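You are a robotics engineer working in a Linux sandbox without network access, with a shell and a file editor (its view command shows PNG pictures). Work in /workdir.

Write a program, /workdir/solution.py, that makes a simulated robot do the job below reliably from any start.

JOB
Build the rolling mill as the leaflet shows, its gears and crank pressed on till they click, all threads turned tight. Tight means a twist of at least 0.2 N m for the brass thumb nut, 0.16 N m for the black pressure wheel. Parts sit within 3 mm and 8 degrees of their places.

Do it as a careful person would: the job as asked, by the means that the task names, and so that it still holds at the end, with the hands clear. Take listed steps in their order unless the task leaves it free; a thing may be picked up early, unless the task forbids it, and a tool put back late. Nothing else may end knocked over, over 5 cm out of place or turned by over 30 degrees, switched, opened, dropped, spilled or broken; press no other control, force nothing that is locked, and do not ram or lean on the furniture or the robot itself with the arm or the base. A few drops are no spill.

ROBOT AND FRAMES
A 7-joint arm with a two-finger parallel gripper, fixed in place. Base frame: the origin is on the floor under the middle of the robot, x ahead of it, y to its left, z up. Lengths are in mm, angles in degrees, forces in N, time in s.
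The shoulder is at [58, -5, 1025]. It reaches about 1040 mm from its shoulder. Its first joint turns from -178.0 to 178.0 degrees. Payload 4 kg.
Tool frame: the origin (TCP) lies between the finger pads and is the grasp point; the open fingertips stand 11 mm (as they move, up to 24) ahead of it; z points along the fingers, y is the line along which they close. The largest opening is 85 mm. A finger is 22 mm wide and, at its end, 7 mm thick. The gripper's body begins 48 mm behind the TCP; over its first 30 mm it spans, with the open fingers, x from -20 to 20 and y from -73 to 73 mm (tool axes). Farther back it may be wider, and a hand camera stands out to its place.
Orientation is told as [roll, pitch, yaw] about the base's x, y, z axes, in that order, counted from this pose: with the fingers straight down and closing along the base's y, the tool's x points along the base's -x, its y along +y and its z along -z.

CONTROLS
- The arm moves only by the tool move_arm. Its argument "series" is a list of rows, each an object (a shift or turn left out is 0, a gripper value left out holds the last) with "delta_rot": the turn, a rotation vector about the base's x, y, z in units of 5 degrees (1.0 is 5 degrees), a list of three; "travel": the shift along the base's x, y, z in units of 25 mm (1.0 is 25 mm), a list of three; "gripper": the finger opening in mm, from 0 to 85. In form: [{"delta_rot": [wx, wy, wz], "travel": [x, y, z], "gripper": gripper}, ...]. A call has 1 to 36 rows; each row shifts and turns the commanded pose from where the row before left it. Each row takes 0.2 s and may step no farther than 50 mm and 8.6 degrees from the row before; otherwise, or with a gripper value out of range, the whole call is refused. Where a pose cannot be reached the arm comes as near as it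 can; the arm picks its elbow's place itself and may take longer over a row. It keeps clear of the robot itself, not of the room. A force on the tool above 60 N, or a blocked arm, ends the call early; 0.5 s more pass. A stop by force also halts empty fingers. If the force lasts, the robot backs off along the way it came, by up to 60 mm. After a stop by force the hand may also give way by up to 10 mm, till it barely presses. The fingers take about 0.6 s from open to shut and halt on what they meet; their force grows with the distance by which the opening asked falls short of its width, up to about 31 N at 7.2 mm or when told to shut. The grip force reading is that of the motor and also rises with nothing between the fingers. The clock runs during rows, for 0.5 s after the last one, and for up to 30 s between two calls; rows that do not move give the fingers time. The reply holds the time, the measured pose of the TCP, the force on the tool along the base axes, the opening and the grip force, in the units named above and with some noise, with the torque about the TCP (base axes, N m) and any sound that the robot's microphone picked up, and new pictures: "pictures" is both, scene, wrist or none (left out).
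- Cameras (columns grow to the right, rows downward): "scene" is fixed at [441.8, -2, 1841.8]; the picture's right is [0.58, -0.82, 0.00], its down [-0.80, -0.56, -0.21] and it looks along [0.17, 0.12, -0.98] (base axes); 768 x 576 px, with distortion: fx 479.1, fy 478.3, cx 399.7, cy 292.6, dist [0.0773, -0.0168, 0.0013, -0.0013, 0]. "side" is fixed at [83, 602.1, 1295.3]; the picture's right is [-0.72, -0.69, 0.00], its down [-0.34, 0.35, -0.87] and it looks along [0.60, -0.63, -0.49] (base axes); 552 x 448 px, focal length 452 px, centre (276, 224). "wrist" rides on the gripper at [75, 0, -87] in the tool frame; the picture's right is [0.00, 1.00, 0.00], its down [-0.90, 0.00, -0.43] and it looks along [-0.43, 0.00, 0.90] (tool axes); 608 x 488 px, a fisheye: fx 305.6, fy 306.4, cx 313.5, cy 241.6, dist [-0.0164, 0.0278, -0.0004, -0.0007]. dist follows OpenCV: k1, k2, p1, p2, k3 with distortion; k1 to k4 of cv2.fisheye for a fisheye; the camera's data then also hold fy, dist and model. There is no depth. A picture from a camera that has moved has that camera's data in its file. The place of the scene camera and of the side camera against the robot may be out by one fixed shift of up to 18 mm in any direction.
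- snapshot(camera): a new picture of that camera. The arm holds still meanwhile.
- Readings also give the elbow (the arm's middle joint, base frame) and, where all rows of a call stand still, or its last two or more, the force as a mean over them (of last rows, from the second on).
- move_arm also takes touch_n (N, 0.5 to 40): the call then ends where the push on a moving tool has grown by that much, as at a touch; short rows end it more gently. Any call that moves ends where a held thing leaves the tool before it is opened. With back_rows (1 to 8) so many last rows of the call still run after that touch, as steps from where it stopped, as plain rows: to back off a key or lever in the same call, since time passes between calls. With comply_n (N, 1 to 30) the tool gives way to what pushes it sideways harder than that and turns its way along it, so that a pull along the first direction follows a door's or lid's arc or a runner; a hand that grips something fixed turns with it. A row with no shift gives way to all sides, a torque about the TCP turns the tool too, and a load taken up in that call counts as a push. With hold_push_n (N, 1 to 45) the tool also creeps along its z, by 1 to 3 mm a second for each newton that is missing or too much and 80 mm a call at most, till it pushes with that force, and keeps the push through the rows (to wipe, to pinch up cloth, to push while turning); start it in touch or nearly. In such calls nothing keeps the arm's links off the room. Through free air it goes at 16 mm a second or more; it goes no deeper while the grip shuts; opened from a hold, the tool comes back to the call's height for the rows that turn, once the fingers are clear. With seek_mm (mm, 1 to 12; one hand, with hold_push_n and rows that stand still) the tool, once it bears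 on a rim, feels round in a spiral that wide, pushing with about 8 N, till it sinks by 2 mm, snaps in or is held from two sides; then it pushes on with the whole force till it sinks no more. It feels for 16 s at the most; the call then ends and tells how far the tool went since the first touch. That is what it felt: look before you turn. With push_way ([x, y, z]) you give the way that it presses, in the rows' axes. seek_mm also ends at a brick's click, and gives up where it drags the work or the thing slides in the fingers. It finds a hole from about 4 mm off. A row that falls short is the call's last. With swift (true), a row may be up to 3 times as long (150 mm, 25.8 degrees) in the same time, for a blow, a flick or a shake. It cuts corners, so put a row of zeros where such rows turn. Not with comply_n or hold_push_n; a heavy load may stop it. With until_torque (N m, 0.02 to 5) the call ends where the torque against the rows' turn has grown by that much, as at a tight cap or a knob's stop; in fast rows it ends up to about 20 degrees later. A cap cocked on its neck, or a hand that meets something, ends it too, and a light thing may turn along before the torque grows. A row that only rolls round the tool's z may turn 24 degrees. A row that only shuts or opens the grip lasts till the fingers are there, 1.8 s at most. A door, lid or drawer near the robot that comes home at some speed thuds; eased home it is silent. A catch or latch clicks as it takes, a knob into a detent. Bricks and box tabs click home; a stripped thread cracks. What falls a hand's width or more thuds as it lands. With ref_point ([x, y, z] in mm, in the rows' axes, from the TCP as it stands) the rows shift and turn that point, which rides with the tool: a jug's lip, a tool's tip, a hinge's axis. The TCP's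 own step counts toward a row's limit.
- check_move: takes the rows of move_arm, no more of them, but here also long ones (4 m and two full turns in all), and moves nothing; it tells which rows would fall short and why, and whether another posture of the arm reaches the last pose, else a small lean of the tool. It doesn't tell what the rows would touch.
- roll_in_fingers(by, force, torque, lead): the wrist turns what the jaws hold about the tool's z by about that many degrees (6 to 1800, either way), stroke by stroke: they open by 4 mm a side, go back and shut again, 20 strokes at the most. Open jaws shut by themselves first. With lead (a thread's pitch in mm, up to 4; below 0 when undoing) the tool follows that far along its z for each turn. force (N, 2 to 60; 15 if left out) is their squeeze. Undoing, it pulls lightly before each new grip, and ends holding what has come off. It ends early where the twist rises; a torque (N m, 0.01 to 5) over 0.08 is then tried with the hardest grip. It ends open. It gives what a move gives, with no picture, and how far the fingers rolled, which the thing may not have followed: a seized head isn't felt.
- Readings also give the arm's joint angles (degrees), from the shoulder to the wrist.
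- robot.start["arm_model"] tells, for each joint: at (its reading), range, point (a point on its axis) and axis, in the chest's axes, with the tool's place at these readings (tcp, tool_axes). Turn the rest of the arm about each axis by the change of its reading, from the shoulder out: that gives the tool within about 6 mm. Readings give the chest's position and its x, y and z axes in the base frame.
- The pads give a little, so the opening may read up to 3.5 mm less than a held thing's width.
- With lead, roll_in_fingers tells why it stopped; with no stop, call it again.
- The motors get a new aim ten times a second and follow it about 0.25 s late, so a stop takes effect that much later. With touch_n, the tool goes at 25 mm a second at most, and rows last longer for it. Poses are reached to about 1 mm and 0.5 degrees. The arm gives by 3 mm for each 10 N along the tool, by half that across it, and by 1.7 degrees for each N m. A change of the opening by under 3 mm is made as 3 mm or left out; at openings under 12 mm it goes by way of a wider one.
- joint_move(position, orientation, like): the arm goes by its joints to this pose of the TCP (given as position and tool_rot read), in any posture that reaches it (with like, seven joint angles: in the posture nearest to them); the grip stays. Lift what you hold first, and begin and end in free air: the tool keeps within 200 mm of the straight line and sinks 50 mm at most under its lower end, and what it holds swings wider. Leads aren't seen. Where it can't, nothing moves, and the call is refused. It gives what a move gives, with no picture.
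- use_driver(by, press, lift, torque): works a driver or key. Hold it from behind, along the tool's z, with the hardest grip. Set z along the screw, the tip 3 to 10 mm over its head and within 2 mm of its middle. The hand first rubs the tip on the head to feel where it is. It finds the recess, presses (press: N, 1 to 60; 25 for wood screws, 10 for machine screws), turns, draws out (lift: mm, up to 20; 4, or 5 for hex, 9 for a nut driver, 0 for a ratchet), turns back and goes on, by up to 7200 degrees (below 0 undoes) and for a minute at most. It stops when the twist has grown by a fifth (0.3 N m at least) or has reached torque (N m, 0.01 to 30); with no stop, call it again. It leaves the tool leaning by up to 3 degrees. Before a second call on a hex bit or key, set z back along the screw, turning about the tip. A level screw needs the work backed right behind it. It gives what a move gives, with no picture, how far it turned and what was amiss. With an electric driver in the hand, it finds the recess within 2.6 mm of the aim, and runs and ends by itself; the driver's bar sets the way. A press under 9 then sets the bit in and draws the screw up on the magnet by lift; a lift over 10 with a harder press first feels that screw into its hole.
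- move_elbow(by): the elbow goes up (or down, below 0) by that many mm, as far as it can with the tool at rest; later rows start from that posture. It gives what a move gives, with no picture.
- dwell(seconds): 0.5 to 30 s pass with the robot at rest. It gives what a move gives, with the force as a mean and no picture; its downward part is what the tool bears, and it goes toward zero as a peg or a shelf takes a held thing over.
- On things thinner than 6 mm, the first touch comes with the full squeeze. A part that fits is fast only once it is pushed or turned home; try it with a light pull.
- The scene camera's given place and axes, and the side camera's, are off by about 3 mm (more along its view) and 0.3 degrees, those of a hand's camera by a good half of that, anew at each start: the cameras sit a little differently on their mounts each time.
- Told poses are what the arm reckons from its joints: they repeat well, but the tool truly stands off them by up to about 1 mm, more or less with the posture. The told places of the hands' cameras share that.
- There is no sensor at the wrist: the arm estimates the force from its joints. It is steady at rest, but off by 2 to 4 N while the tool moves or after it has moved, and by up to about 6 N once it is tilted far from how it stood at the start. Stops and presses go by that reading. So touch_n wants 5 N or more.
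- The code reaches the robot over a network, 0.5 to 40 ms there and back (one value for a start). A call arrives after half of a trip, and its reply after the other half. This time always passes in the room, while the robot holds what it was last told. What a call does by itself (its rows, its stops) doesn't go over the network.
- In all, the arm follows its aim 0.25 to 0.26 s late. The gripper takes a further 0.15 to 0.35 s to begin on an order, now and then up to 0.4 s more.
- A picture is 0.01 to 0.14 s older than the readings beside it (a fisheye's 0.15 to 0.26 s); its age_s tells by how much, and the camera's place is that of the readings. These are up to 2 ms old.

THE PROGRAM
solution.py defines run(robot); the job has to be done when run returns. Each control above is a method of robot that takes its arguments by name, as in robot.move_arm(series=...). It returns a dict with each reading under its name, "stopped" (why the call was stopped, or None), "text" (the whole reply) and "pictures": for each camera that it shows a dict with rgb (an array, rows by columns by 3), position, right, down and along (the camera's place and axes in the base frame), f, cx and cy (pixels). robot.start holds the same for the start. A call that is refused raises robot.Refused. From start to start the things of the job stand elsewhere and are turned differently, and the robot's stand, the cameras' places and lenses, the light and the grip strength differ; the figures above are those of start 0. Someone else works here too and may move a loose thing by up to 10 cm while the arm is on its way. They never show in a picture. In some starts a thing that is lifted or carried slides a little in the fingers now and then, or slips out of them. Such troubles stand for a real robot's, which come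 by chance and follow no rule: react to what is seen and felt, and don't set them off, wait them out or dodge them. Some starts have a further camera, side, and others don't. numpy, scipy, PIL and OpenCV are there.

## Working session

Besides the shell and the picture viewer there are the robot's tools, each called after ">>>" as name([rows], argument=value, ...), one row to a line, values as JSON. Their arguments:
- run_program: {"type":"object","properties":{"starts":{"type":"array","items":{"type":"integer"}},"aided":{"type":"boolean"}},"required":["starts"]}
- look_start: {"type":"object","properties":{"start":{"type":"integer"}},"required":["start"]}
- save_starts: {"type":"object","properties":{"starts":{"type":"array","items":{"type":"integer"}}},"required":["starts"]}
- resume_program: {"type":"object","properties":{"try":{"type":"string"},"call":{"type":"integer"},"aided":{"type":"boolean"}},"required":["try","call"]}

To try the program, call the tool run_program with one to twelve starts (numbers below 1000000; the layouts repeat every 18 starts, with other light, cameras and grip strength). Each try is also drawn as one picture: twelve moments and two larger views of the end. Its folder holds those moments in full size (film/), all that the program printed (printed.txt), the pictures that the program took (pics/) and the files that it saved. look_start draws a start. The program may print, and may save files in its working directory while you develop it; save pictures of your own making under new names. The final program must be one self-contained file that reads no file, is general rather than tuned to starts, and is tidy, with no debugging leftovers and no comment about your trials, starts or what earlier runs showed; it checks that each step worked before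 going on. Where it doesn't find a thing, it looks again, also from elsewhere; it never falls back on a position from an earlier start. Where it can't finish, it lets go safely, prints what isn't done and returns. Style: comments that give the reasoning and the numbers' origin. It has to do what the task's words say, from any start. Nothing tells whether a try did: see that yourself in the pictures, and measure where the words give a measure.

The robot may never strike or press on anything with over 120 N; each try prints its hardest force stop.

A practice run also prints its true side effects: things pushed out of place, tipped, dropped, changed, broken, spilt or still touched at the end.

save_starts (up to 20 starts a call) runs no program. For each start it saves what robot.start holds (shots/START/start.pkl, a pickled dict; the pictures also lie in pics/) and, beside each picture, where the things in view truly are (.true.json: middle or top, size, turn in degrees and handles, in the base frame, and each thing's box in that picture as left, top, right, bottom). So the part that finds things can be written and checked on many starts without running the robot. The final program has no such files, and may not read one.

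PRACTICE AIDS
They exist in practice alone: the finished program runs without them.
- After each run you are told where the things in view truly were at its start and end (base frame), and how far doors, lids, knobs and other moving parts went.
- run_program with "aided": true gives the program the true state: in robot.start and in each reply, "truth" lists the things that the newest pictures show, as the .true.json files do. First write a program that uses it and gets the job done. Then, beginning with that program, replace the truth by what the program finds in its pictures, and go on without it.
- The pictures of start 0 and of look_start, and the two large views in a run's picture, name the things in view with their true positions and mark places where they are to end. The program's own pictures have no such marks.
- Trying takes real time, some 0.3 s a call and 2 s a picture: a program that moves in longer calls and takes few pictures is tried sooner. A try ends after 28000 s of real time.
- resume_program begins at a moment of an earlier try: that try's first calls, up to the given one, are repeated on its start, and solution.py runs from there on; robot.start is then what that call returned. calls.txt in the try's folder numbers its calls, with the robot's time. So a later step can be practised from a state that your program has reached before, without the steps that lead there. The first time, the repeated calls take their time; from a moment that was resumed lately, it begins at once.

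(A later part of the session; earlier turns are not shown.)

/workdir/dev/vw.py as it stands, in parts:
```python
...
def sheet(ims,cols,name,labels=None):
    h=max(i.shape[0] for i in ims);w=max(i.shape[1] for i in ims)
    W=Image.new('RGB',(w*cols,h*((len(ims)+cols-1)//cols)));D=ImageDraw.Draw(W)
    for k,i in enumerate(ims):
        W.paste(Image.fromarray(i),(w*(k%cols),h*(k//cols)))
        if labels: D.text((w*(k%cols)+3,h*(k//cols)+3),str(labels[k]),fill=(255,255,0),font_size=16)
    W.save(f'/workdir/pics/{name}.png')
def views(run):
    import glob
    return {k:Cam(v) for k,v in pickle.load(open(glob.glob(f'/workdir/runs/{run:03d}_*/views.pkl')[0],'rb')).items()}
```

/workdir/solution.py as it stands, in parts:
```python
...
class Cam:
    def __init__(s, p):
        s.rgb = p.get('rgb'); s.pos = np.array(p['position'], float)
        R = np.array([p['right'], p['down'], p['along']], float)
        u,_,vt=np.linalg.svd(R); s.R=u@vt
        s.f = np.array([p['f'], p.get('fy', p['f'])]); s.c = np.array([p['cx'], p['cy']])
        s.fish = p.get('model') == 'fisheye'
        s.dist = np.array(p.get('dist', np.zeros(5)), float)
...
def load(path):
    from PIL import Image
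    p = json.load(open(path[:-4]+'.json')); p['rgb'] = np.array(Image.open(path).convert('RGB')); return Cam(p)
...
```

View /workdir/pics/a.png

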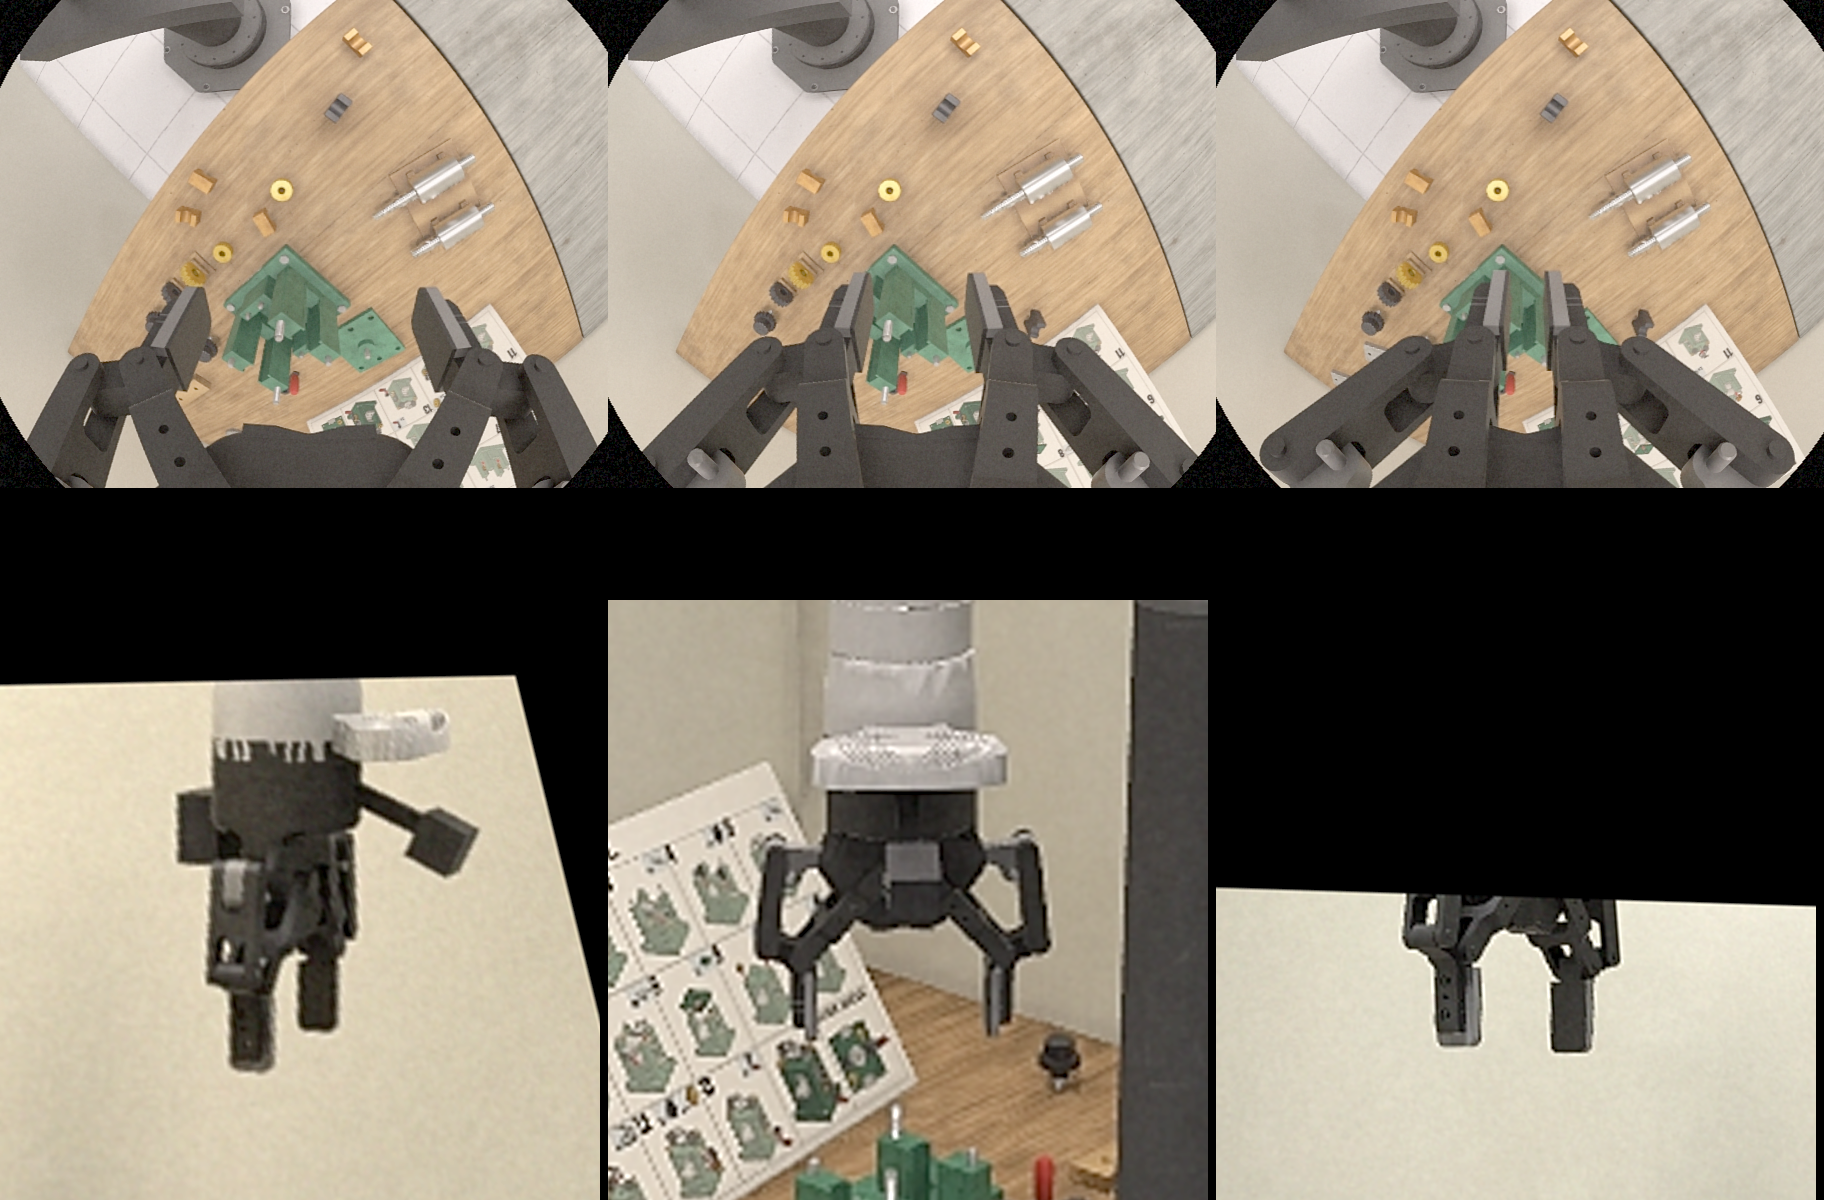

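View /workdir/runs/005_start0/film.png

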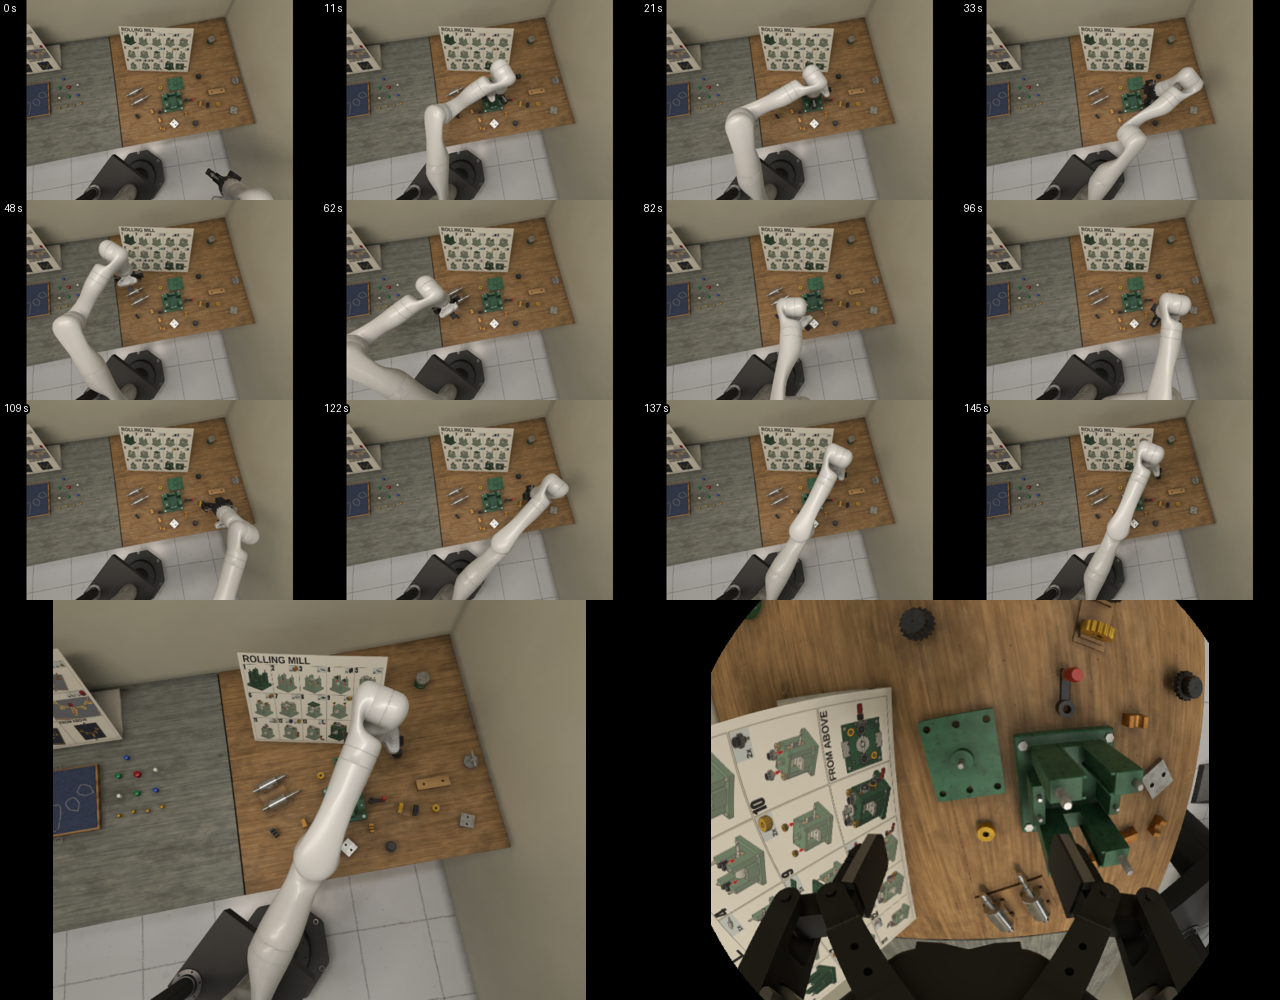

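```bash
mkdir -p /workdir/src && cd /workdir/src && cat > 00_head.py <<'E'
"""Builds the rolling mill of the leaflet."""
import itertools
import re

import cv2
import numpy as np
from scipy import ndimage
from scipy.spatial.transform import Rotation
E
cat > 10_geom.py <<'E'

# ---------------------------------------------------------------- geometry
# A pose is a 4 x 4 matrix; lengths are in mm and angles in degrees.

X, Y, Z = np.eye(3)
inv = np.linalg.inv


def norm(v):
    return np.linalg.norm(v, axis=-1)


def unit(v):
    v = np.asarray(v, float)
    return v / (np.linalg.norm(v, axis=-1, keepdims=True) + 1e-12)


def wrap(angle, period=360.0):
    return (angle + period / 2) % period - period / 2


def shift(*v):
    pose = np.eye(4)
    pose[:3, 3] = np.ravel(v)
    return pose


def turn(axis, angle=1.0):
    pose = np.eye(4)
    pose[:3, :3] = cv2.Rodrigues(np.radians(angle) * np.asarray(axis, float))[0]
    return pose


def apply(pose, points):
    return np.asarray(points, float) @ pose[:3, :3].T + pose[:3, 3]


def at(pose, point):
    """The same orientation at another place."""
    pose = pose.copy()
    pose[:3, 3] = point
    return pose


def turn_between(a, b):
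    """The rotation vector (base axes) that takes pose a's axes to pose b's."""
    return Rotation.from_matrix(b[:3, :3] @ a[:3, :3].T).as_rotvec(degrees=True)


def heading(v):
    return np.degrees(np.arctan2(v[1], v[0]))


def angle_between(a, b):
    return np.degrees(np.arccos(np.clip(unit(a) @ unit(b), -1, 1)))


def nudge(pose, x):
    """The pose shifted by x[:3] and turned about its origin by x[3:], in the outer axes."""
    return at(turn(x[3:6]) @ pose, pose[:3, 3] + x[:3])


def between(a, b, part):
    return nudge(a, part * np.r_[b[:3, 3] - a[:3, 3], turn_between(a, b)])


def spaced(lo, hi, step):
    count = max(1, int(round(abs(hi - lo) / step)))
    return lo + (hi - lo) * (np.arange(count) + 0.5) / count


class Box:
    """An axis-parallel box given by its three ranges; a number h stands for (-h, h)."""

    def __init__(self, *ranges):
        self.lo, self.hi = np.array([sorted(r) if np.ndim(r) else (-r, r) for r in ranges], float).T

    def distance(self, points):
        q = np.abs(points - (self.lo + self.hi) / 2) - (self.hi - self.lo) / 2
        return np.maximum(np.maximum(q[..., 0], q[..., 1]), q[..., 2])

    def edges(self, step):
        """Rows of a point on an edge and the edge's direction there."""
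        rows = []
        for i, j, k in ((0, 1, 2), (1, 2, 0), (2, 0, 1)):
            along = spaced(self.lo[i], self.hi[i], step)
            for a, b in itertools.product((self.lo, self.hi), repeat=2):
                row = np.zeros((len(along), 6))
                row[:, i], row[:, j], row[:, k], row[:, 3 + i] = along, a[j], b[k], 1
                rows.append(row)
        return rows

    def outline(self, eye, step):
        return []


class Round:
    """A cylinder or cone about a line through centre, along a coordinate axis from lo to hi."""

    def __init__(self, axis, lo, hi, radius, end_radius=None, centre=(0, 0, 0)):
        self.axis, self.centre, self.ends = axis, np.array(centre, float), (lo, hi)
        self.radii = (radius, radius if end_radius is None else end_radius)

    def distance(self, points):
        i = int(np.argmax(self.axis))
        q = points - self.centre
        h, r = q[..., i], np.hypot(q[..., i - 1], q[..., i - 2])
        return np.maximum(np.maximum(self.ends[0] - h, h - self.ends[1]),
                          r - np.interp(h, self.ends, self.radii))

    def edges(self, step):
        rows = []
        a, b = np.roll(self.axis, 1), np.roll(self.axis, 2)
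        for h, r in zip(self.ends, self.radii):
            t = spaced(0, 2 * np.pi, min(step / r, 0.5))[:, None]
            out = np.cos(t) * a + np.sin(t) * b
            rows.append(np.hstack([self.centre + h * self.axis + r * out, np.cross(self.axis, out)]))
        return rows

    def line(self, out, step):
        """The straight line on the mantle that lies in the direction out."""
        h = spaced(*self.ends, step)[:, None]
        way = unit(np.diff(self.ends) * self.axis + np.diff(self.radii) * out)
        points = self.centre + h * self.axis + np.interp(h, self.ends, self.radii) * out
        return np.hstack([points, np.broadcast_to(way, points.shape)])

    def outline(self, eye, step):
        q = eye - self.centre
        q = q - (q @ self.axis) * self.axis
        c = min(1.0, np.mean(self.radii) / (norm(q) + 1e-9))
        side = np.sqrt(1 - c * c) * np.cross(self.axis, unit(q))
        return [self.line(c * unit(q) + s * side, step) for s in (-1, 1)]


class Shape:
    """A thing's form: the union of solids less the cuts."""

    def __init__(self, solids, cuts=(), step=1.5):
        self.solids, self.cuts, self.step = list(solids), list(cuts), step
        rows = [e for piece in self.solids + self.cuts for e in piece.edges(step)]
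        rows += [cut.line(s * np.roll(cut.axis, 1), step)
                 for cut in self.cuts if isinstance(cut, Round) for s in (-1, 1)]
        rows = np.vstack(rows)
        # A true edge has neither none, half nor all of a small ring round it in the material.
        a = unit(np.cross(rows[:, 3:], np.eye(3)[np.argmin(np.abs(rows[:, 3:]), 1)]))
        b = np.cross(rows[:, 3:], a)
        filled = sum(self.distance(rows[:, :3] + 0.2 * (np.cos(t) * a + np.sin(t) * b)) < 0
                     for t in spaced(0, 2 * np.pi, np.pi / 4))
        self.edges = rows[filled % 4 != 0]
        self.points = self.edges[:, :3]
        self.lo, self.hi = self.points.min(0), self.points.max(0)
        self.middle = (self.lo + self.hi) / 2
        self.radius = norm(self.points - self.middle).max()

    def distance(self, points):
        """Below 0 inside; outside, never more than the true distance."""
        d = np.minimum.reduce([solid.distance(points) for solid in self.solids])
        return np.maximum.reduce([d] + [-cut.distance(points) + 0.01 for cut in self.cuts])

    def hides(self, points, eye):
        """Which of the points the shape hides from the eye (all in its own axes)."""
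        way = unit(eye - points)
        end = np.minimum(norm(eye - points) - 25, norm(points - self.middle) + self.radius)
        gone = np.full(len(points), 0.8)
        hidden = np.zeros(len(points), bool)
        live = np.arange(len(points))
        while len(live):
            d = self.distance(points[live] + gone[live, None] * way[live])
            hidden[live] = d < -0.1
            gone[live] += np.maximum(d, 0.7 + 0.1 * gone[live])
            live = live[~hidden[live] & (gone[live] < end[live])]
        return hidden

    def seen_edges(self, eye):
        rows = np.vstack([self.edges] + [e for s in self.solids for e in s.outline(eye, self.step)])
        rows = rows[self.distance(rows[:, :3]) > -0.1]
        return rows[~self.hides(rows[:, :3], eye)]
E
cat > 30_view.py <<'E'


# ---------------------------------------------------------------- pictures

class View:
    """One picture with its camera. For the hand's camera also the tool's pose and opening."""

    def __init__(self, picture, tool=None, opening=None):
        self.rgb = np.ascontiguousarray(picture["rgb"])
        self.f = np.array([picture["f"], picture.get("fy", picture["f"])])
        self.centre = np.array([picture["cx"], picture["cy"]])
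        self.dist = np.array(picture.get("dist", np.zeros(5)), float)
        self.fisheye = picture.get("model") == "fisheye"
        self.told = shift(picture["position"])
        axes = np.array([picture["right"], picture["down"], picture["along"]]).T
        self.told[:3, :3] = Rotation.from_matrix(axes).as_matrix()
        self.pose, self.tool, self.opening = self.told, tool, opening
        # The root evens out light and shade, so that edges count alike in both.
        soft = cv2.GaussianBlur(self.rgb.astype(np.float32), (0, 0), 0.7)
        self.image = np.sqrt((soft + 6) / np.percentile(soft, 70)).astype(np.float32)

    @property
    def eye(self):
        return self.pose[:3, 3]

    def lens(self, q):
        """The pixels of points given in the camera's axes (OpenCV's two lens models)."""
        x, y, z, k = q[..., 0], q[..., 1], q[..., 2], self.dist
        if self.fisheye:
            r = np.hypot(x, y) + 1e-9
            t = np.arctan2(r, z)
            t2 = t * t
            gain = t * (1 + t2 * (k[0] + t2 * (k[1] + t2 * (k[2] + t2 * k[3])))) / r
            u, v = x * gain, y * gain
        else:
            x, y = x / np.maximum(z, 1), y / np.maximum(z, 1)
            r2 = np.minimum(x * x + y * y, 1.5)
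            gain = 1 + r2 * (k[0] + r2 * (k[1] + r2 * k[4]))
            u = x * gain + 2 * k[2] * x * y + k[3] * (r2 + 2 * x * x)
            v = y * gain + 2 * k[3] * x * y + k[2] * (r2 + 2 * y * y)
        return np.stack([u, v], -1) * self.f + self.centre

    def project(self, points):
        return self.lens(apply(inv(self.pose), points))

    def rays(self, pixels):
        matrix = np.array([[self.f[0], 0, self.centre[0]], [0, self.f[1], self.centre[1]], [0, 0, 1]])
        undo = cv2.fisheye.undistortPoints if self.fisheye else cv2.undistortPoints
        flat = undo(np.array(pixels, float).reshape(-1, 1, 2), matrix, self.dist)[:, 0]
        rays = unit(np.c_[flat, np.ones(len(flat))] @ self.pose[:3, :3].T)
        return rays.reshape(np.shape(pixels)[:-1] + (3,))

    def on_level(self, pixels, z):
        rays = self.rays(pixels)
        return self.eye + rays * (z - self.eye[2]) / rays[..., 2:]

    def within(self, pixels, border=4):
        size = np.array(self.rgb.shape[1::-1])
        inside = ((pixels > border) & (pixels < size - 1 - border)).all(-1)
        # The fisheye's corners are black.
        return inside & (norm((pixels - self.centre) / self.f) < 1.1) if self.fisheye else inside

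    def hand_hides(self, points):
        if self.tool is None:
            return np.zeros(len(points), bool)
        back = inv(self.tool)
        return hand_shape(self.opening, 1.0).hides(apply(back, points), apply(back, self.eye))


def sample(image, pixels):
    """The image's values at pixels of any array shape."""
    flat = np.asarray(pixels, np.float32).reshape(-1, 2)
    # OpenCV takes maps of under 32768 a side.
    grid = np.resize(flat, (len(flat) // 1024 + 1, 1024, 2))
    values = cv2.remap(image, grid, None, cv2.INTER_LINEAR, borderMode=cv2.BORDER_REPLICATE)
    return values.reshape((-1,) + image.shape[2:])[:len(flat)].reshape(pixels.shape[:-1] + image.shape[2:])


def visible_edges(view, shape, pose, others=(), hand=True):
    """The edge rows (own axes) of a shape that neither it, the hand nor the others hide."""
    rows = shape.seen_edges(apply(inv(pose), view.eye))
    rows = rows[view.within(view.project(apply(pose, rows[:, :3])))]
    if hand:
        rows = rows[~view.hand_hides(apply(pose, rows[:, :3]))]
    for other, place in others:
        back = inv(place)
        rows = rows[~other.hides(apply(back @ pose, rows[:, :3]), apply(back, view.eye))]
    return rows


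def edge_pixels(view, rows, local):
    """Pixels and pixel normals of edge rows, given the shape's pose in the camera's axes."""
    pixels = view.lens(apply(local, rows[:, :3]))
    way = unit(view.lens(apply(local, rows[:, :3] + 0.2 * rows[:, 3:])) - pixels)
    return pixels, way[:, ::-1] * [1, -1]


def nearest_edges(view, pixels, normals, reach):
    """How far along each normal the picture's edge lies (px), and how clear it is (0 to 1)."""
    steps = np.arange(-reach - 1.5, reach + 1.6, 0.5)
    line = pixels[:, None] + steps[:, None] * normals[:, None]
    side = (normals[:, ::-1] * [1, -1])[:, None]
    left, mid, right = (sample(view.image, line + s * side) for s in (-1, 0, 1))
    profile = (left + mid + right) / 3
    # An edge that crosses the line aslant belongs to something else.
    slope = norm(profile[:, 2:] - profile[:, :-2])
    clear = slope - 0.5 * norm(left - right)[:, 1:-1]
    a, b, c = slope[:, :-2], slope[:, 1:-1], slope[:, 2:]
    # Wood grain and sensor noise stay under a slope of 0.015; a part's edges have 0.03 and more.
    strength = np.clip(clear[:, 1:-1] - 0.012, 0, None) * ((b >= a) & (b > c))
    best = np.argmax(np.sqrt(strength) * np.exp(-(steps[2:-2] / reach) ** 2), 1)
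    pick = np.arange(len(best)), best
    offset = steps[2:-2][best] + 0.25 * (a - c)[pick] / np.minimum((a - 2 * b + c)[pick], -1e-6)
    return np.clip(offset, -reach - 1, reach + 1), np.minimum(strength[pick] / 0.03, 1)


def fit_edges(terms, spread, reaches=(4, 3, 2, 1.5, 1.5), start=None):
    """The parameters that lay model edges on the pictures' edges, and the share that then match.

    Each term is (view, edge rows, function from the parameters to the pose in the camera's axes).
    spread tells how far each parameter is expected to be from 0; one with 0 stays fixed.
    """
    spread = np.asarray(spread, float)
    free = np.flatnonzero(spread)
    x = np.zeros(len(spread)) if start is None else np.array(start, float)
    terms = [term for term in terms if len(term[1]) >= 8]
    if not terms:
        return x, 0.0
    for reach in reaches:
        slopes, misses, weights = [], [], []
        for view, rows, local in terms:
            pixels, normals = edge_pixels(view, rows, local(x))
            miss, weight = nearest_edges(view, pixels, normals, reach)
            moved = [view.lens(apply(local(x + 0.01 * e), rows[:, :3])) for e in np.eye(len(x))[free]]
            slopes.append(((np.reshape(moved, (-1,) + pixels.shape) - pixels) * normals).sum(2).T / 0.01)
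            misses.append(miss)
            weights.append(weight)
        slope, miss, weight = np.vstack(slopes), np.hstack(misses), np.hstack(weights)
        step, prior = np.zeros(len(free)), 1 / spread[free] ** 2
        for _ in range(5):
            w = weight / (1 + ((miss - slope @ step) / (0.35 * reach)) ** 2)
            step = np.linalg.solve(slope.T @ (w[:, None] * slope) + np.diag(prior),
                                   slope.T @ (w * miss) - prior * x[free])
        x[free] += step
    return x, float(np.mean(weight * (np.abs(miss - slope @ step) < 1)))


def fit_pose(views, shape, pose, spread, others=(), reaches=(4, 3, 2, 1.5, 1.5)):
    """A shape's pose refined in the views (spread as for nudge), and the share of matched edges."""
    terms = [(view, visible_edges(view, shape, pose, others),
              lambda x, back=inv(view.pose): back @ nudge(pose, x)) for view in views]
    x, score = fit_edges(terms, spread, reaches)
    return nudge(pose, x), score
E
cat > 20_shapes.py <<'E'


# ---------------------------------------------------------------- the hand

def tip_reach(opening):
    """How far the fingertips stand ahead of the TCP: they swing on links 57.5 mm long."""
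    return np.sqrt(57.5 ** 2 - (opening / 2 - 5.7) ** 2) - 33


def pads(opening):
    tip = tip_reach(opening)
    return [Box(11, (s * opening / 2, s * (opening / 2 + 7)), (tip - 37.5, tip)) for s in (-1, 1)]


HANDS = {}


def hand_shape(opening, margin=0.0):
    """The gripper, wrist and camera in tool axes, from the data sheet and side views."""
    key = round(opening), margin
    if key not in HANDS:
        half, tip = key[0] / 2, tip_reach(key[0])
        boxes = pads(key[0])
        for s in (-1, 1):
            boxes += [Box(8, (s * half, s * (half + 12)), (tip - 38, tip - 4)),
                      Box(13.5, (s * (half + 1), s * (half + 18)), (tip - 45, tip - 31)),
                      Box(19.5, (s * (half + 1), s * (half + 32)), (tip - 58, tip - 38)),
                      Box(19.5, (0, s * (half / 2 + 52)), (-72, min(tip - 58, -47)))]
        boxes += [Box(20, 73, (-95, -62)), Box(31, 42, (-100, -66)),
                  Box((62, 100), 15, (-118, -82)), Box((-62, -30), 20, (-125, -85)),
                  Box((30, 85), 46, (-172, -140))]
        for box in boxes:
            box.lo, box.hi = box.lo - margin, box.hi + margin
        HANDS[key] = Shape(boxes + [Round(Z, -350, -92, 40)], step=5)
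    return HANDS[key]
E
cat > ../dev/build.sh <<'E'
#!/bin/bash
# build.sh [extra files]: src -> dev/sol.py ; solution.py = src + extras
cd /workdir; cat src/*.py > dev/sol.py; cat src/*.py > solution.py
for f in "$@"; do cat dev/$f >> solution.py; done
E
chmod +x ../dev/build.sh; ../dev/build.sh
cd ../dev; cat > dv.py <<'E'
import pickle,glob
from sol import *
from PIL import Image, ImageDraw
from scipy.spatial import cKDTree
np.set_printoptions(precision=2, suppress=True, linewidth=170)
CAMT=np.eye(4);CAMT[:3,:3]=np.array([[0,1,0],unit([-.9031,0,-.4296]),unit([-.4296,0,.9031])]).T;CAMT[:3,3]=[75,0,-87]
def sheet(ims,cols,name='a',labels=None):
    h=max(i.shape[0] for i in ims);w=max(i.shape[1] for i in ims)
    W=Image.new('RGB',(w*cols,h*((len(ims)+cols-1)//cols)));D=ImageDraw.Draw(W)
    for k,i in enumerate(ims):
        W.paste(Image.fromarray(i),(w*(k%cols),h*(k//cols)))
        if labels: D.text((w*(k%cols)+3,h*(k//cols)+3),str(labels[k]),fill=(255,255,0),font_size=16,stroke_width=1,stroke_fill=(0,0,0))
    W.save(f'/workdir/pics/{name}.png')
def oldviews(d):
    out={}
    for k,p in pickle.load(open(f'/workdir/runs/{d}/views.pkl','rb')).items():
        v=View(p)
        if v.fisheye: v.tool=v.told@inv(CAMT); v.opening=p['tool'][2] if 'tool' in p else 85.
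        out[k]=v
    return out
def zoom(v,tgt,size,n=500,items=(),hand=True):
    d=np.asarray(tgt,float)-v.eye; L=norm(d); d/=L
    r=np.cross(d,Z)
    if norm(r)<0.2: r=-v.pose[:3,0]; r=r-d*(r@d)
    r=unit(r); dn=np.cross(d,r); g=(np.arange(n)-(n-1)/2)*size/n
    m=v.project(tgt+g[None,:,None]*r+g[:,None,None]*dn).astype(np.float32)
    im=cv2.remap(v.rgb,m,None,cv2.INTER_CUBIC)
    im=(255*np.clip(im*(235/np.percentile(im,99.5))/255,0,1)**0.7).astype(np.uint8)
    for k,(sh,po) in enumerate(items):
        q=apply(po,visible_edges(v,sh,po,[o for j,o in enumerate(items) if j!=k],hand)[:,:3])-v.eye
        for p in np.c_[q@r,q@dn]/(q@d)[:,None]*L*n/size+(n-1)/2:
            cv2.circle(im,tuple(int(round(c*16)) for c in p),14,[(255,0,0),(0,0,255),(255,0,255),(0,255,255)][k%4],-1,cv2.LINE_AA,4)
    return im
def fit_dims(views,build,dims,poses,spread,fixed=(),mount=None,iters=(3,2,1.5,1.5),hand=True,others=()):
    """views: list of (view, instance index). fits dims + poses (+ camera mount)"""
    dims=dict(dims);names=[k for k in dims if k not in fixed];free=np.flatnonzero(spread);poses=list(poses)
    N=len(names)+len(free)*len(poses)+(6 if mount is not None else 0)
    for reach in iters:
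        sh=build(**dims);per=[build(**{**dims,k:dims[k]+.02}) for k in names];J=[];r=[];w=[]
        for v,i in views:
            if mount is not None: v.pose=v.told@nudge(np.eye(4),mount)
            po=poses[i];rows=visible_edges(v,sh,po,others,hand=hand);L=inv(v.pose)@po
            if len(rows)<8: continue
            px,nn=edge_pixels(v,rows,L);m,ww=nearest_edges(v,px,nn,reach);j=np.zeros((len(m),N));eye=apply(inv(po),v.eye)
            for k,s in enumerate(per):
                R2=np.vstack([s.edges]+[e for q in s.solids for e in q.outline(eye,s.step)])
                idx=cKDTree(R2*[1,1,1,5,5,5]).query(rows*[1,1,1,5,5,5])[1];d=R2[idx,:3]-rows[:,:3];d-=rows[:,3:]*(d*rows[:,3:]).sum(1)[:,None]
                d[norm(d)>.07]=0
                j[:,k]=((v.lens(apply(L,rows[:,:3]+d))-px)*nn).sum(1)/.02
            for k,f in enumerate(free):
                j[:,len(names)+i*len(free)+k]=((v.lens(apply(inv(v.pose)@nudge(po,np.eye(6)[f]*.01),rows[:,:3]))-px)*nn).sum(1)/.01
            if mount is not None:
                for f in range(6): j[:,N-6+f]=((v.lens(apply(inv(v.told@nudge(np.eye(4),mount+np.eye(6)[f]*.01))@po,rows[:,:3]))-px)*nn).sum(1)/.01
            J.append(j);r.append(m);w.append(ww)
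        J=np.vstack(J);r=np.hstack(r);w=np.hstack(w);s=np.zeros(N)
        for _ in range(6):
            W=w/(1+((r-J@s)/(.35*reach))**2);H=J.T@(W[:,None]*J)+np.eye(N)*.5;s=np.linalg.solve(H,J.T@(W*r))
        for k,nm in enumerate(names): dims[nm]+=s[k]
        for i in range(len(poses)):
            x=np.zeros(6);x[free]=s[len(names)+i*len(free):][:len(free)];poses[i]=nudge(poses[i],x)
        if mount is not None: mount=mount+s[-6:]
    sd=np.sqrt(np.diag(inv(H)))
    print(', '.join(f'{k}={dims[k]:.2f}'+(f'(±{sd[i]:.1f})' if sd[i]>.15 else '') for i,k in enumerate(names)),'| score %.2f'%np.mean(w*(np.abs(r-J@s)<1)),'rms %.2f'%np.sqrt(np.average((r-J@s)**2,weights=W)))
    for p in poses: print('  pose',p[:3,3],'yaw %.2f'%heading(p[:3,0]),p[:3,2])
    if mount is not None: print('  mount',mount)
    return dims,poses,mount
E
cat > t.py <<'E'
from dv import *
import time
V=oldviews('005_start0')
def frame(bu=64,bv=61,bh=14,ui=31,uo=52,vo=43,vs=14.3,vl=11.2,li=34,lo=49,top=110,sill=30,pu=22.6,pi=38,po=51,ph=60,du=41.5,dv=34.8,dr=3.6,dh=120,sr=3.9,sh=133,gu=12,gv=44.6,gr=2.5,gh=68):
    S=[Box(bu,bv,(0,bh))];C=[]
    for s in (-1,1):
        S+=[Box((s*ui,s*uo),vo,(bh-1,top)),Box(pu,(s*pi,s*po),(bh-1,ph))]
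        C+=[Box((s*li,s*lo),vs,(sill,top)),Box((s*ui,s*uo),vl,(sill,top))]
        S+=[Round(Z,top,dh-1.5,dr,centre=(s*du,-s*dv,0)),Round(Z,dh-1.5,dh,dr,dr-1,centre=(s*du,-s*dv,0)),Round(Z,top,sh-1,sr,centre=(s*du,s*dv,0)),Round(Z,sh-1,sh,sr,sr-.8,centre=(s*du,s*dv,0))]
        for t in (-1,1): S+=[Round(Z,ph,gh-1.5,gr,centre=(t*gu,s*gv,0)),Round(Z,gh-1.5,gh,gr,gr-1,centre=(t*gu,s*gv,0))]
    return Shape(S,C,step=2)
import inspect
def defaults(f): return {k:float(p.default) for k,p in inspect.signature(f).parameters.items()}
ks=[k for k in V if k[0]=='F' or k in('over','plate135')]
t=time.time()
d,p,m=fit_dims([(V[k],0) for k in ks],frame,defaults(frame),[shift(652.5,96.5,741.5)@turn(Z,-45.3)],[1,1,1,0,0,1],mount=np.zeros(6),iters=(4,3,2,1.5,1.5,1.2))
print(time.time()-t)
sheet([zoom(V[k],np.array([652,96,815.]),180,900,[(frame(**d),p[0])]) for k in ('Ftop','Fo2')],2)
for k in ks:
    t=time.time();q,s=fit_pose([V[k]],frame(**d),p[0],[3,3,3,0,0,1]);print(k,q[:3,3]-p[0][:3,3],turn_between(p[0],q),round(s,2),round(time.time()-t,2))
E
python3 t.py
```

```text
bu=65.77, bv=61.93, bh=12.22(±0.3), ui=31.38, uo=52.59, vo=43.67, vs=14.88, vl=11.37, li=33.77, lo=50.18, top=109.50(±0.3), sill=30.75(±0.3), pu=23.69, pi=38.35, po=51.52, ph=58.03(±0.3), du=41.97, dv=35.07, dr=3.16, dh=122.63(±0.3), sr=3.86, sh=134.02(±0.3), gu=12.04, gv=45.02, gr=2.31, gh=69.57(±0.3) | score 0.63 rms 0.41
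  pose [652.44  96.27 742.08] yaw -44.86 [0. 0. 1.]
  mount [-0.44 -0.23 -1.99 -0.15  0.12 -0.11]
7.320122957229614
over [0.34 0.15 0.37] [0.   0.   0.01] 0.67 0.05
F45 [-0.11 -0.41 -0.04] [0.   0.   0.03] 0.71 0.05
F-45 [-0.03 -0.01 -0.72] [0.   0.   0.09] 0.64 0.05
F-135 [-0.06 -0.06 -0.1 ] [0.   0.   0.12] 0.63 0.05
F135 [-0.03  0.21  0.24] [0.   0.   0.05] 0.68 0.05
Ftop [ 0.2   0.03 -0.18] [0.   0.   0.05] 0.73 0.05
Fo1 [ 0.58  0.56 -0.35] [ 0.    0.   -0.13] 0.67 0.05
Fo2 [-0.49 -0.14 -0.38] [ 0.  0. -0.] 0.65 0.04
Fo3 [-0.24  0.94 -0.46] [0.   0.   0.04] 0.67 0.04
plate135 [ 0.05 -0.09  0.25] [0.   0.   0.04] 0.68 0.05
```

View /workdir/pics/a.png

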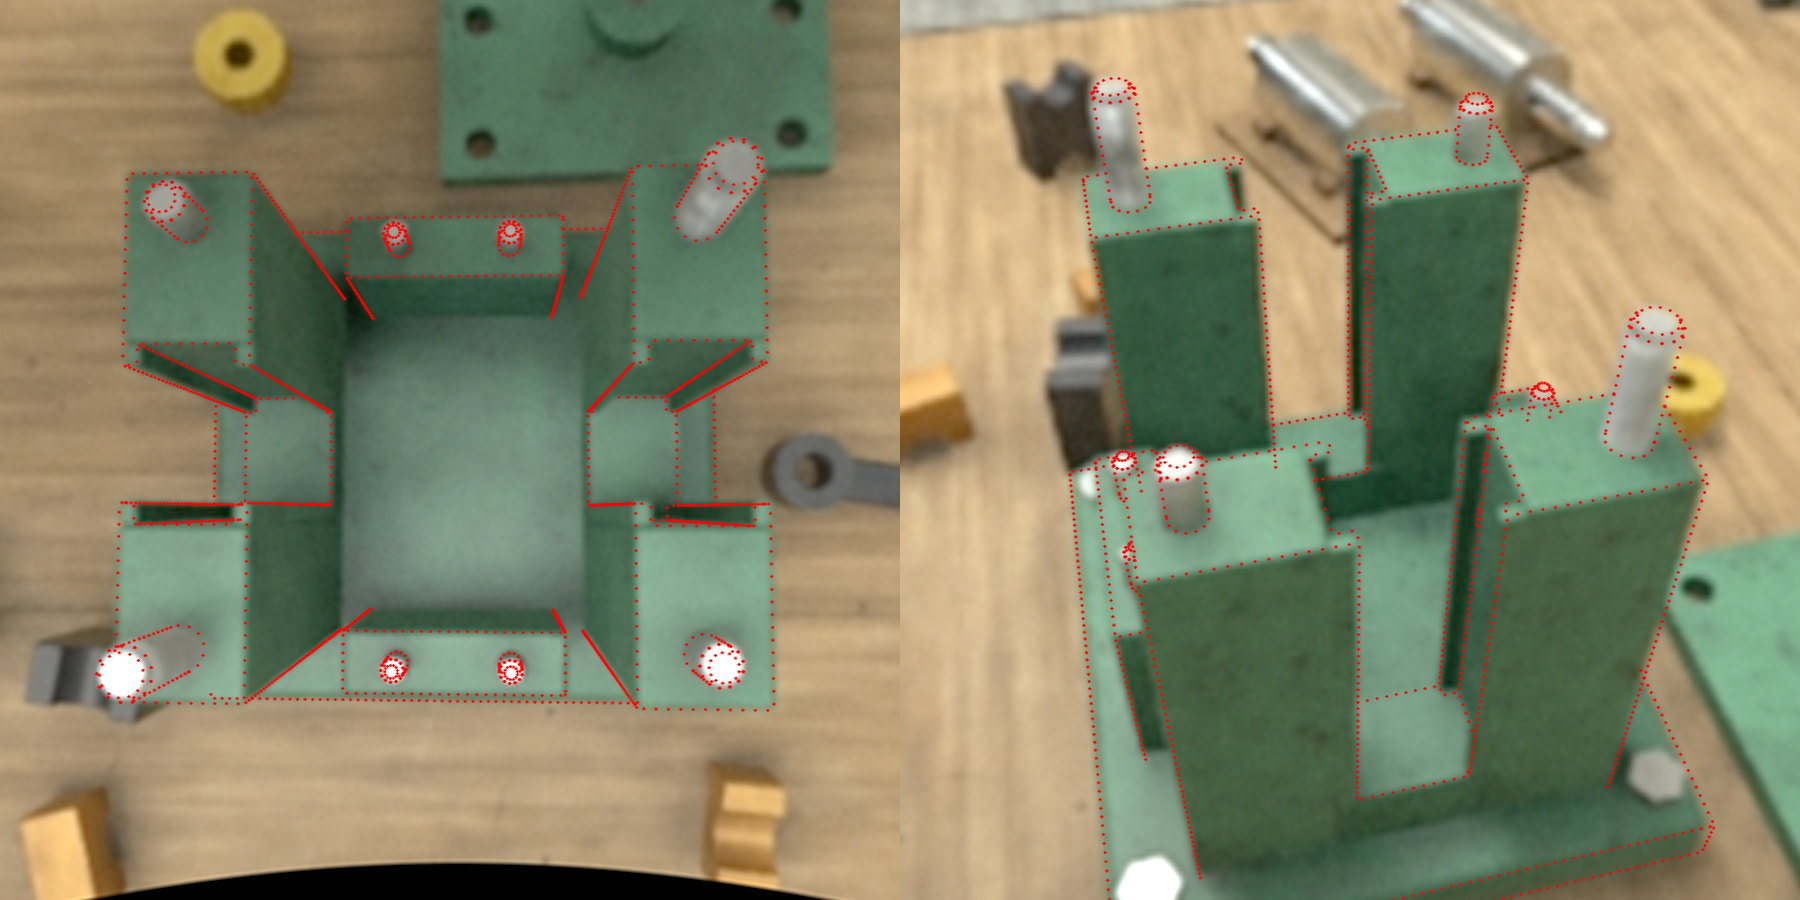

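```bash
cd /workdir/src && cat > 40_arm.py <<'E'


# ---------------------------------------------------------------- the arm

FINGERS_DOWN = np.diag([-1.0, 1.0, -1.0, 1.0])


class Trouble(Exception):
    """A step did not go as it should."""


def lean_to(way):
    """The least turn that takes straight down to the given direction."""
    return turn(unit(np.cross(-Z, way)), angle_between(-Z, way))


class Arm:
    """The robot's controls in terms of poses, with a model of what the arm can reach."""

    def __init__(self, robot):
        self.robot = robot
        start, model = robot.start, robot.start["arm_model"]
        joints = np.array(model["point"])
        self.shoulder = np.array(start["chest position"]) + [joints[0][0], joints[0][1], joints[1][2]]
        self.upper, self.fore = norm(joints[3] - joints[1]), norm(joints[5] - joints[3])
        self.hand = norm(model["tcp"] - joints[5])
        self.mount = np.eye(4)      # how the hand's camera sits off its told place
        self.sounds = []
        self.read(start)
        self.aim, self.readings = self.pose.copy(), 1

    def read(self, reply):
        self.reply, self.opening = reply, reply["opening"]
        self.pose = shift(reply["position"])
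        self.pose[:3, :3] = Rotation.from_euler("xyz", reply["tool_rot"], degrees=True).as_matrix()
        self.pose = self.pose @ FINGERS_DOWN
        self.force = np.array(reply.get("mean force", reply["wrist_force"]), float)
        self.sounds += re.findall("click|thud|crack", reply["text"])
        return reply

    @property
    def place(self):
        return self.pose[:3, 3]

    def posture(self, pose):
        """With the elbow up: the wrist's distance from the shoulder, its bend and its roll."""
        line = pose[:3, 3] - self.hand * pose[:3, 2] - self.shoulder
        span = norm(line)
        side = unit([-line[1], line[0], 0])
        cosine = np.clip((self.upper ** 2 + span ** 2 - self.fore ** 2) / (2 * self.upper * span), -1, 1)
        elbow = self.upper / span * (cosine * line + np.sqrt(1 - cosine ** 2) * np.cross(line, side))
        fore = unit(line - elbow) @ pose[:3, :3]
        return span, np.degrees(np.arccos(np.clip(fore[2], -1, 1))), heading(fore)

    def strain(self, pose):
        """0 for a comfortable pose, rising toward the joints' ends, infinite beyond them.

        Past 130 degrees of roll the arm swings its elbow out sideways, so that is avoided.
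        """
        span, bend, roll = self.posture(pose)
        slack = self.upper + self.fore - span
        if slack < 4 or span < 270 or bend > 113 or abs(roll) > 150:
            return np.inf
        return (max(0, 25 - slack) / 10 + max(0, bend - 100) / 10 + max(0, 15 - bend) / 5
                + max(0, abs(roll) - 120) / 8)

    def facing(self, point):
        return heading(np.asarray(point)[:2] - self.shoulder[:2])

    def stance(self, point, lean=0.0, spin=0.0):
        """A tool pose: the fingers lean away from the robot; at spin 0 the camera is beyond them."""
        return (shift(point) @ turn(Z, self.facing(point)) @ turn(Y, -lean)
                @ turn(Z, 180 + spin) @ FINGERS_DOWN)

    def spin(self, pose):
        """The tool's turn about its z, counted so that it has no jump within the wrist's range."""
        yaw = heading((inv(lean_to(pose[:3, 2])) @ pose)[:3, 0])
        wrist = self.facing(pose[:3, 3] - self.hand * pose[:3, 2])
        return wrist + wrap(yaw - wrist)

    def sweep(self, a, b):
        """Poses along the straight way from a to b that keep the wrist's roll off its stop."""
        spins = self.spin(a), self.spin(b)
        swing = abs(spins[1] - spins[0]) + angle_between(a[:3, 2], b[:3, 2])
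        count = int(max(norm(b[:3, 3] - a[:3, 3]) / 44, swing / 8)) + 1
        poses = []
        for part in np.arange(1, count + 1) / count:
            mix = (1 - part) * a + part * b
            poses.append(shift(mix[:3, 3]) @ lean_to(mix[:3, 2])
                         @ turn(Z, 180 + np.interp(part, (0, 1), spins)) @ FINGERS_DOWN)
        return poses

    def move(self, *poses, grip=None, pace=45.0, rest=0, **options):
        """Goes through the poses in straight lines, pace mm a row. Returns why it stopped, or None."""
        rows, last = [], self.aim
        for pose in poses or [self.aim]:
            way, rot = pose[:3, 3] - last[:3, 3], turn_between(last, pose)
            count = int(max(norm(way) / pace, norm(rot) / 8.4)) + 1
            rows += [{"travel": (way / count / 25).tolist(), "delta_rot": (rot / count / 5).tolist()}
                     for _ in range(count)]
            last = pose
        rows += [{"travel": [0, 0, 0]} for _ in range(rest)]
        if grip is not None:
            rows[0]["gripper"] = float(np.clip(grip, 0, 85))
        moved = norm(last[:3, 3] - self.aim[:3, 3]) > 1.5
        for first in range(0, len(rows), 36):
            reply = self.read(self.robot.move_arm(series=rows[first:first + 36], **options))
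            stopped = reply["stopped"] or ("out of reach" if "out of reach" in reply["text"] else None)
            if stopped or "hold_push_n" in options:
                self.lose_aim()
                return stopped
        # The tool lands about 0.3 mm off the commanded pose, which is not told: a running mean
        # of the readings since the last stop finds it.
        self.aim = last.copy()
        if moved and not options:
            self.readings += 1
            self.aim = between(self.aim, self.pose, 1 / min(self.readings, 6))
        return None

    def lose_aim(self):
        self.aim, self.readings = self.pose.copy(), 0

    def go(self, *poses, **options):
        """A move through free air."""
        stopped = self.move(*poses, **options)
        if stopped:
            raise Trouble(f"a move ended early: {stopped}")

    def look(self):
        view = View(self.robot.snapshot(camera="wrist")["pictures"]["wrist"], self.pose, self.opening)
        view.pose = view.told @ self.mount
        return view
E
cd ../dev; cat > log.py <<'E'

# ======== dev logging ========
import pickle, time, sys, builtins, traceback, os
np.set_printoptions(precision=2, suppress=True, linewidth=170)
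cv2.setNumThreads(1)
_LOG = open('log.txt', 'w', buffering=1)
def log(*a): builtins.print(*a, file=_LOG)
print = log
_STD = ('t','position','tool_rot','wrist_force','torque','opening','gripper_force','joint angles','elbow','chest position','chest axes',"joints allow a turn about the tool's z of",'mean force')
class Logged:
    def __init__(s, r): s.r = r; s.start = r.start; s.Refused = r.Refused; s.n = 0; s.t0 = time.time()
    def __getattr__(s, name):
        f = getattr(s.r, name)
        def g(**k):
            r = f(**k); s.n += 1
            a = {x: (len(y) if x == 'series' else np.round(y, 2).tolist() if not isinstance(y, (str,bool)) else y) for x, y in k.items()}
            if 'series' in k and 'gripper' in k['series'][0]: a['g'] = round(k['series'][0]['gripper'], 1)
            a = ' '.join(f'{x}={y}' for x, y in a.items()).replace('series=', 'n')
            if 'position' in r:
                ex = ' | '.join(l for l in r['text'].split('\n') if l.split(':')[0] not in _STD)
                log(f"  #{s.n} t{r['t']:.0f} {name[:4]} {a} p{r['position']} F{np.round(r.get('mean force', r['wrist_force']),1).tolist()} T{r['torque']} o{r['opening']} g{r['gripper_force']} j{np.round(r['joint angles']).astype(int)[2:].tolist()}".replace(', ', ' '), ex)
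            elif name != 'snapshot': log(f'  #{s.n} {name}', r['text'][:300])
            return r
        return g
os.makedirs('v', exist_ok=True)
_VN = [0]
_vinit = View.__init__
def _vi(self, picture, tool=None, opening=None):
    _vinit(self, picture, tool, opening); _VN[0] += 1; self.n = _VN[0]
    p = dict(picture); p['rgb'] = cv2.imencode('.png', self.rgb)[1]
    pickle.dump((p, tool, opening), open(f'v/{self.n}.pkl', 'wb')); log(f'  view {self.n}')
View.__init__ = _vi
E
cat >> dv.py <<'E'
def rundir(r,s=None): return sorted(glob.glob(f'/workdir/runs/{r:03d}_start{"*" if s is None else s}')+glob.glob(f'/workdir/runs/{r:03d}_start{"*" if s is None else s}_*'))[0]
def view(d,n,mount=None):
    import os
    p,tool,op=pickle.load(open(f'{d}/v/{n}.pkl','rb'));p['rgb']=cv2.imdecode(p['rgb'],1);v=View(p,tool,op);v.n=n
    if mount is None and os.path.exists(f'{d}/mount.npy'): mount=np.load(f'{d}/mount.npy')
    if mount is not None and v.fisheye: v.pose=v.told@mount
    return v
def defaults(f):
    import inspect
    return {k:float(p.default) for k,p in inspect.signature(f).parameters.items()}
E
cat > t.py <<'E'
from dv import *
for s,L in ((12,dict(F=(361,342),T=(198,294),plate=(275,318),wood=(237,251),crank=(357,282),nut=(316,206),tab=(413,282),gears=(298,252),rol=(436,432),bl=(435,348),sp=(355,242),wheel=(158,279))),(16,dict(F=(398,268),wheel=(542,347),T=(660,298),plate=(502,267),wood=(574,319),crank=(440,440),nut=(466,354),tab=(370,335),gears=(444,391)))):
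    d=pickle.load(open(f'../shots/{s}/start.pkl','rb'));v=View(d['pictures']['scene'])
    print({k:v.on_level(np.array(p,float),758)[:2].round().tolist() for k,p in L.items()})
E
./build.sh; python3 t.py
```

```text
{'F': [584.0, 54.0], 'T': [716.0, -253.0], 'plate': [656.0, -106.0], 'wood': [603.0, -253.0], 'crank': [498.0, -29.0], 'nut': [432.0, -194.0], 'tab': [426.0, 56.0], 'gears': [527.0, -159.0], 'rol': [622.0, 276.0], 'bl': [500.0, 173.0], 'sp': [438.0, -85.0], 'wheel': [743.0, -332.0]}
{'F': [684.0, 162.0], 'wheel': [718.0, -109.0], 'T': [904.0, -218.0], 'plate': [792.0, 22.0], 'wood': [789.0, -125.0], 'crank': [496.0, -63.0], 'nut': [633.0, -17.0], 'tab': [563.0, 128.0], 'gears': [562.0, -23.0]}
```

```bash
cd /workdir/dev; cat > e4.py <<'E'
def run(robot):
    robot=Logged(robot); a=Arm(robot)
    def travel(p,h=960):
        up=at(a.aim,[*a.aim[:2,3],max(h,a.aim[2,3])]); over=at(p,[*p[:2,3],max(h,p[2,3])])
        return a.move(up,*a.sweep(up,over),p,rest=2)
    def peek(name,t,lean,spin,dist,off=15):
        for k in range(10):
            p=a.stance(t,lean+5*k,spin); p=p@shift(-np.array([75,0,-87])-dist*np.array([-np.sin(np.radians(off)),0,np.cos(np.radians(off))]))
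            if a.strain(p)<3 and a.strain(at(p,[*p[:2,3],960]))<9: break
        else: log('no',name); return
        log(name,lean+5*k,spin,np.round(a.posture(p))); travel(p); a.look()
    p=a.stance([450,50,1100])
    a.read(robot.joint_move(position=p[:3,3].tolist(),orientation=Rotation.from_matrix((p@FINGERS_DOWN)[:3,:3]).as_euler('xyz',degrees=True).tolist(),like=[5,15,0,85,0,80,0])); a.lose_aim()
    if robot.start['position'][1]<0:
        for l,s in ((0,0),(0,120),(0,-120),(50,0),(25,100),(25,-100)): peek('F',[584,54,810],l,s,210)
        for n,t in (('T',[714,-243,765]),('plate',[656,-106,750]),('wood',[603,-253,755]),('crank',[498,-29,760]),('nut',[432,-194,750]),('tab',[426,56,750])):
            for l,s in ((0,100),(0,-100),(55,0)): peek(n,t,l,s,190 if n in('T','plate','crank') else 170,20)
    else:
        for l,s in ((0,0),(0,120),(0,-120),(40,0)): peek('F',[684,162,810],l,s,210)
        for n,t in (('wheel',[718,-109,760]),('gears',[562,-23,765])):
            for l,s in ((0,0),(10,110),(10,-110),(55,0),(40,70),(40,-70)): peek(n,t,l,s,175,20)
E
./build.sh log.py e4.py
```

```text
(no output)
```

>>> run_program(starts=[12,16], aided=true)

```text
start 12: the program ran to its end; ended at 128 s after 36 calls; force stops 0; side effects: none; picture: runs/008_start12/film.png
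truly, at the start (base frame, mm): 
truly, at the end (base frame, mm):

start 16: the program ran to its end; ended at 72 s after 23 calls; force stops 0; side effects: none; picture: runs/008_start16/film.png
truly, at the start (base frame, mm): 
truly, at the end (base frame, mm):
```

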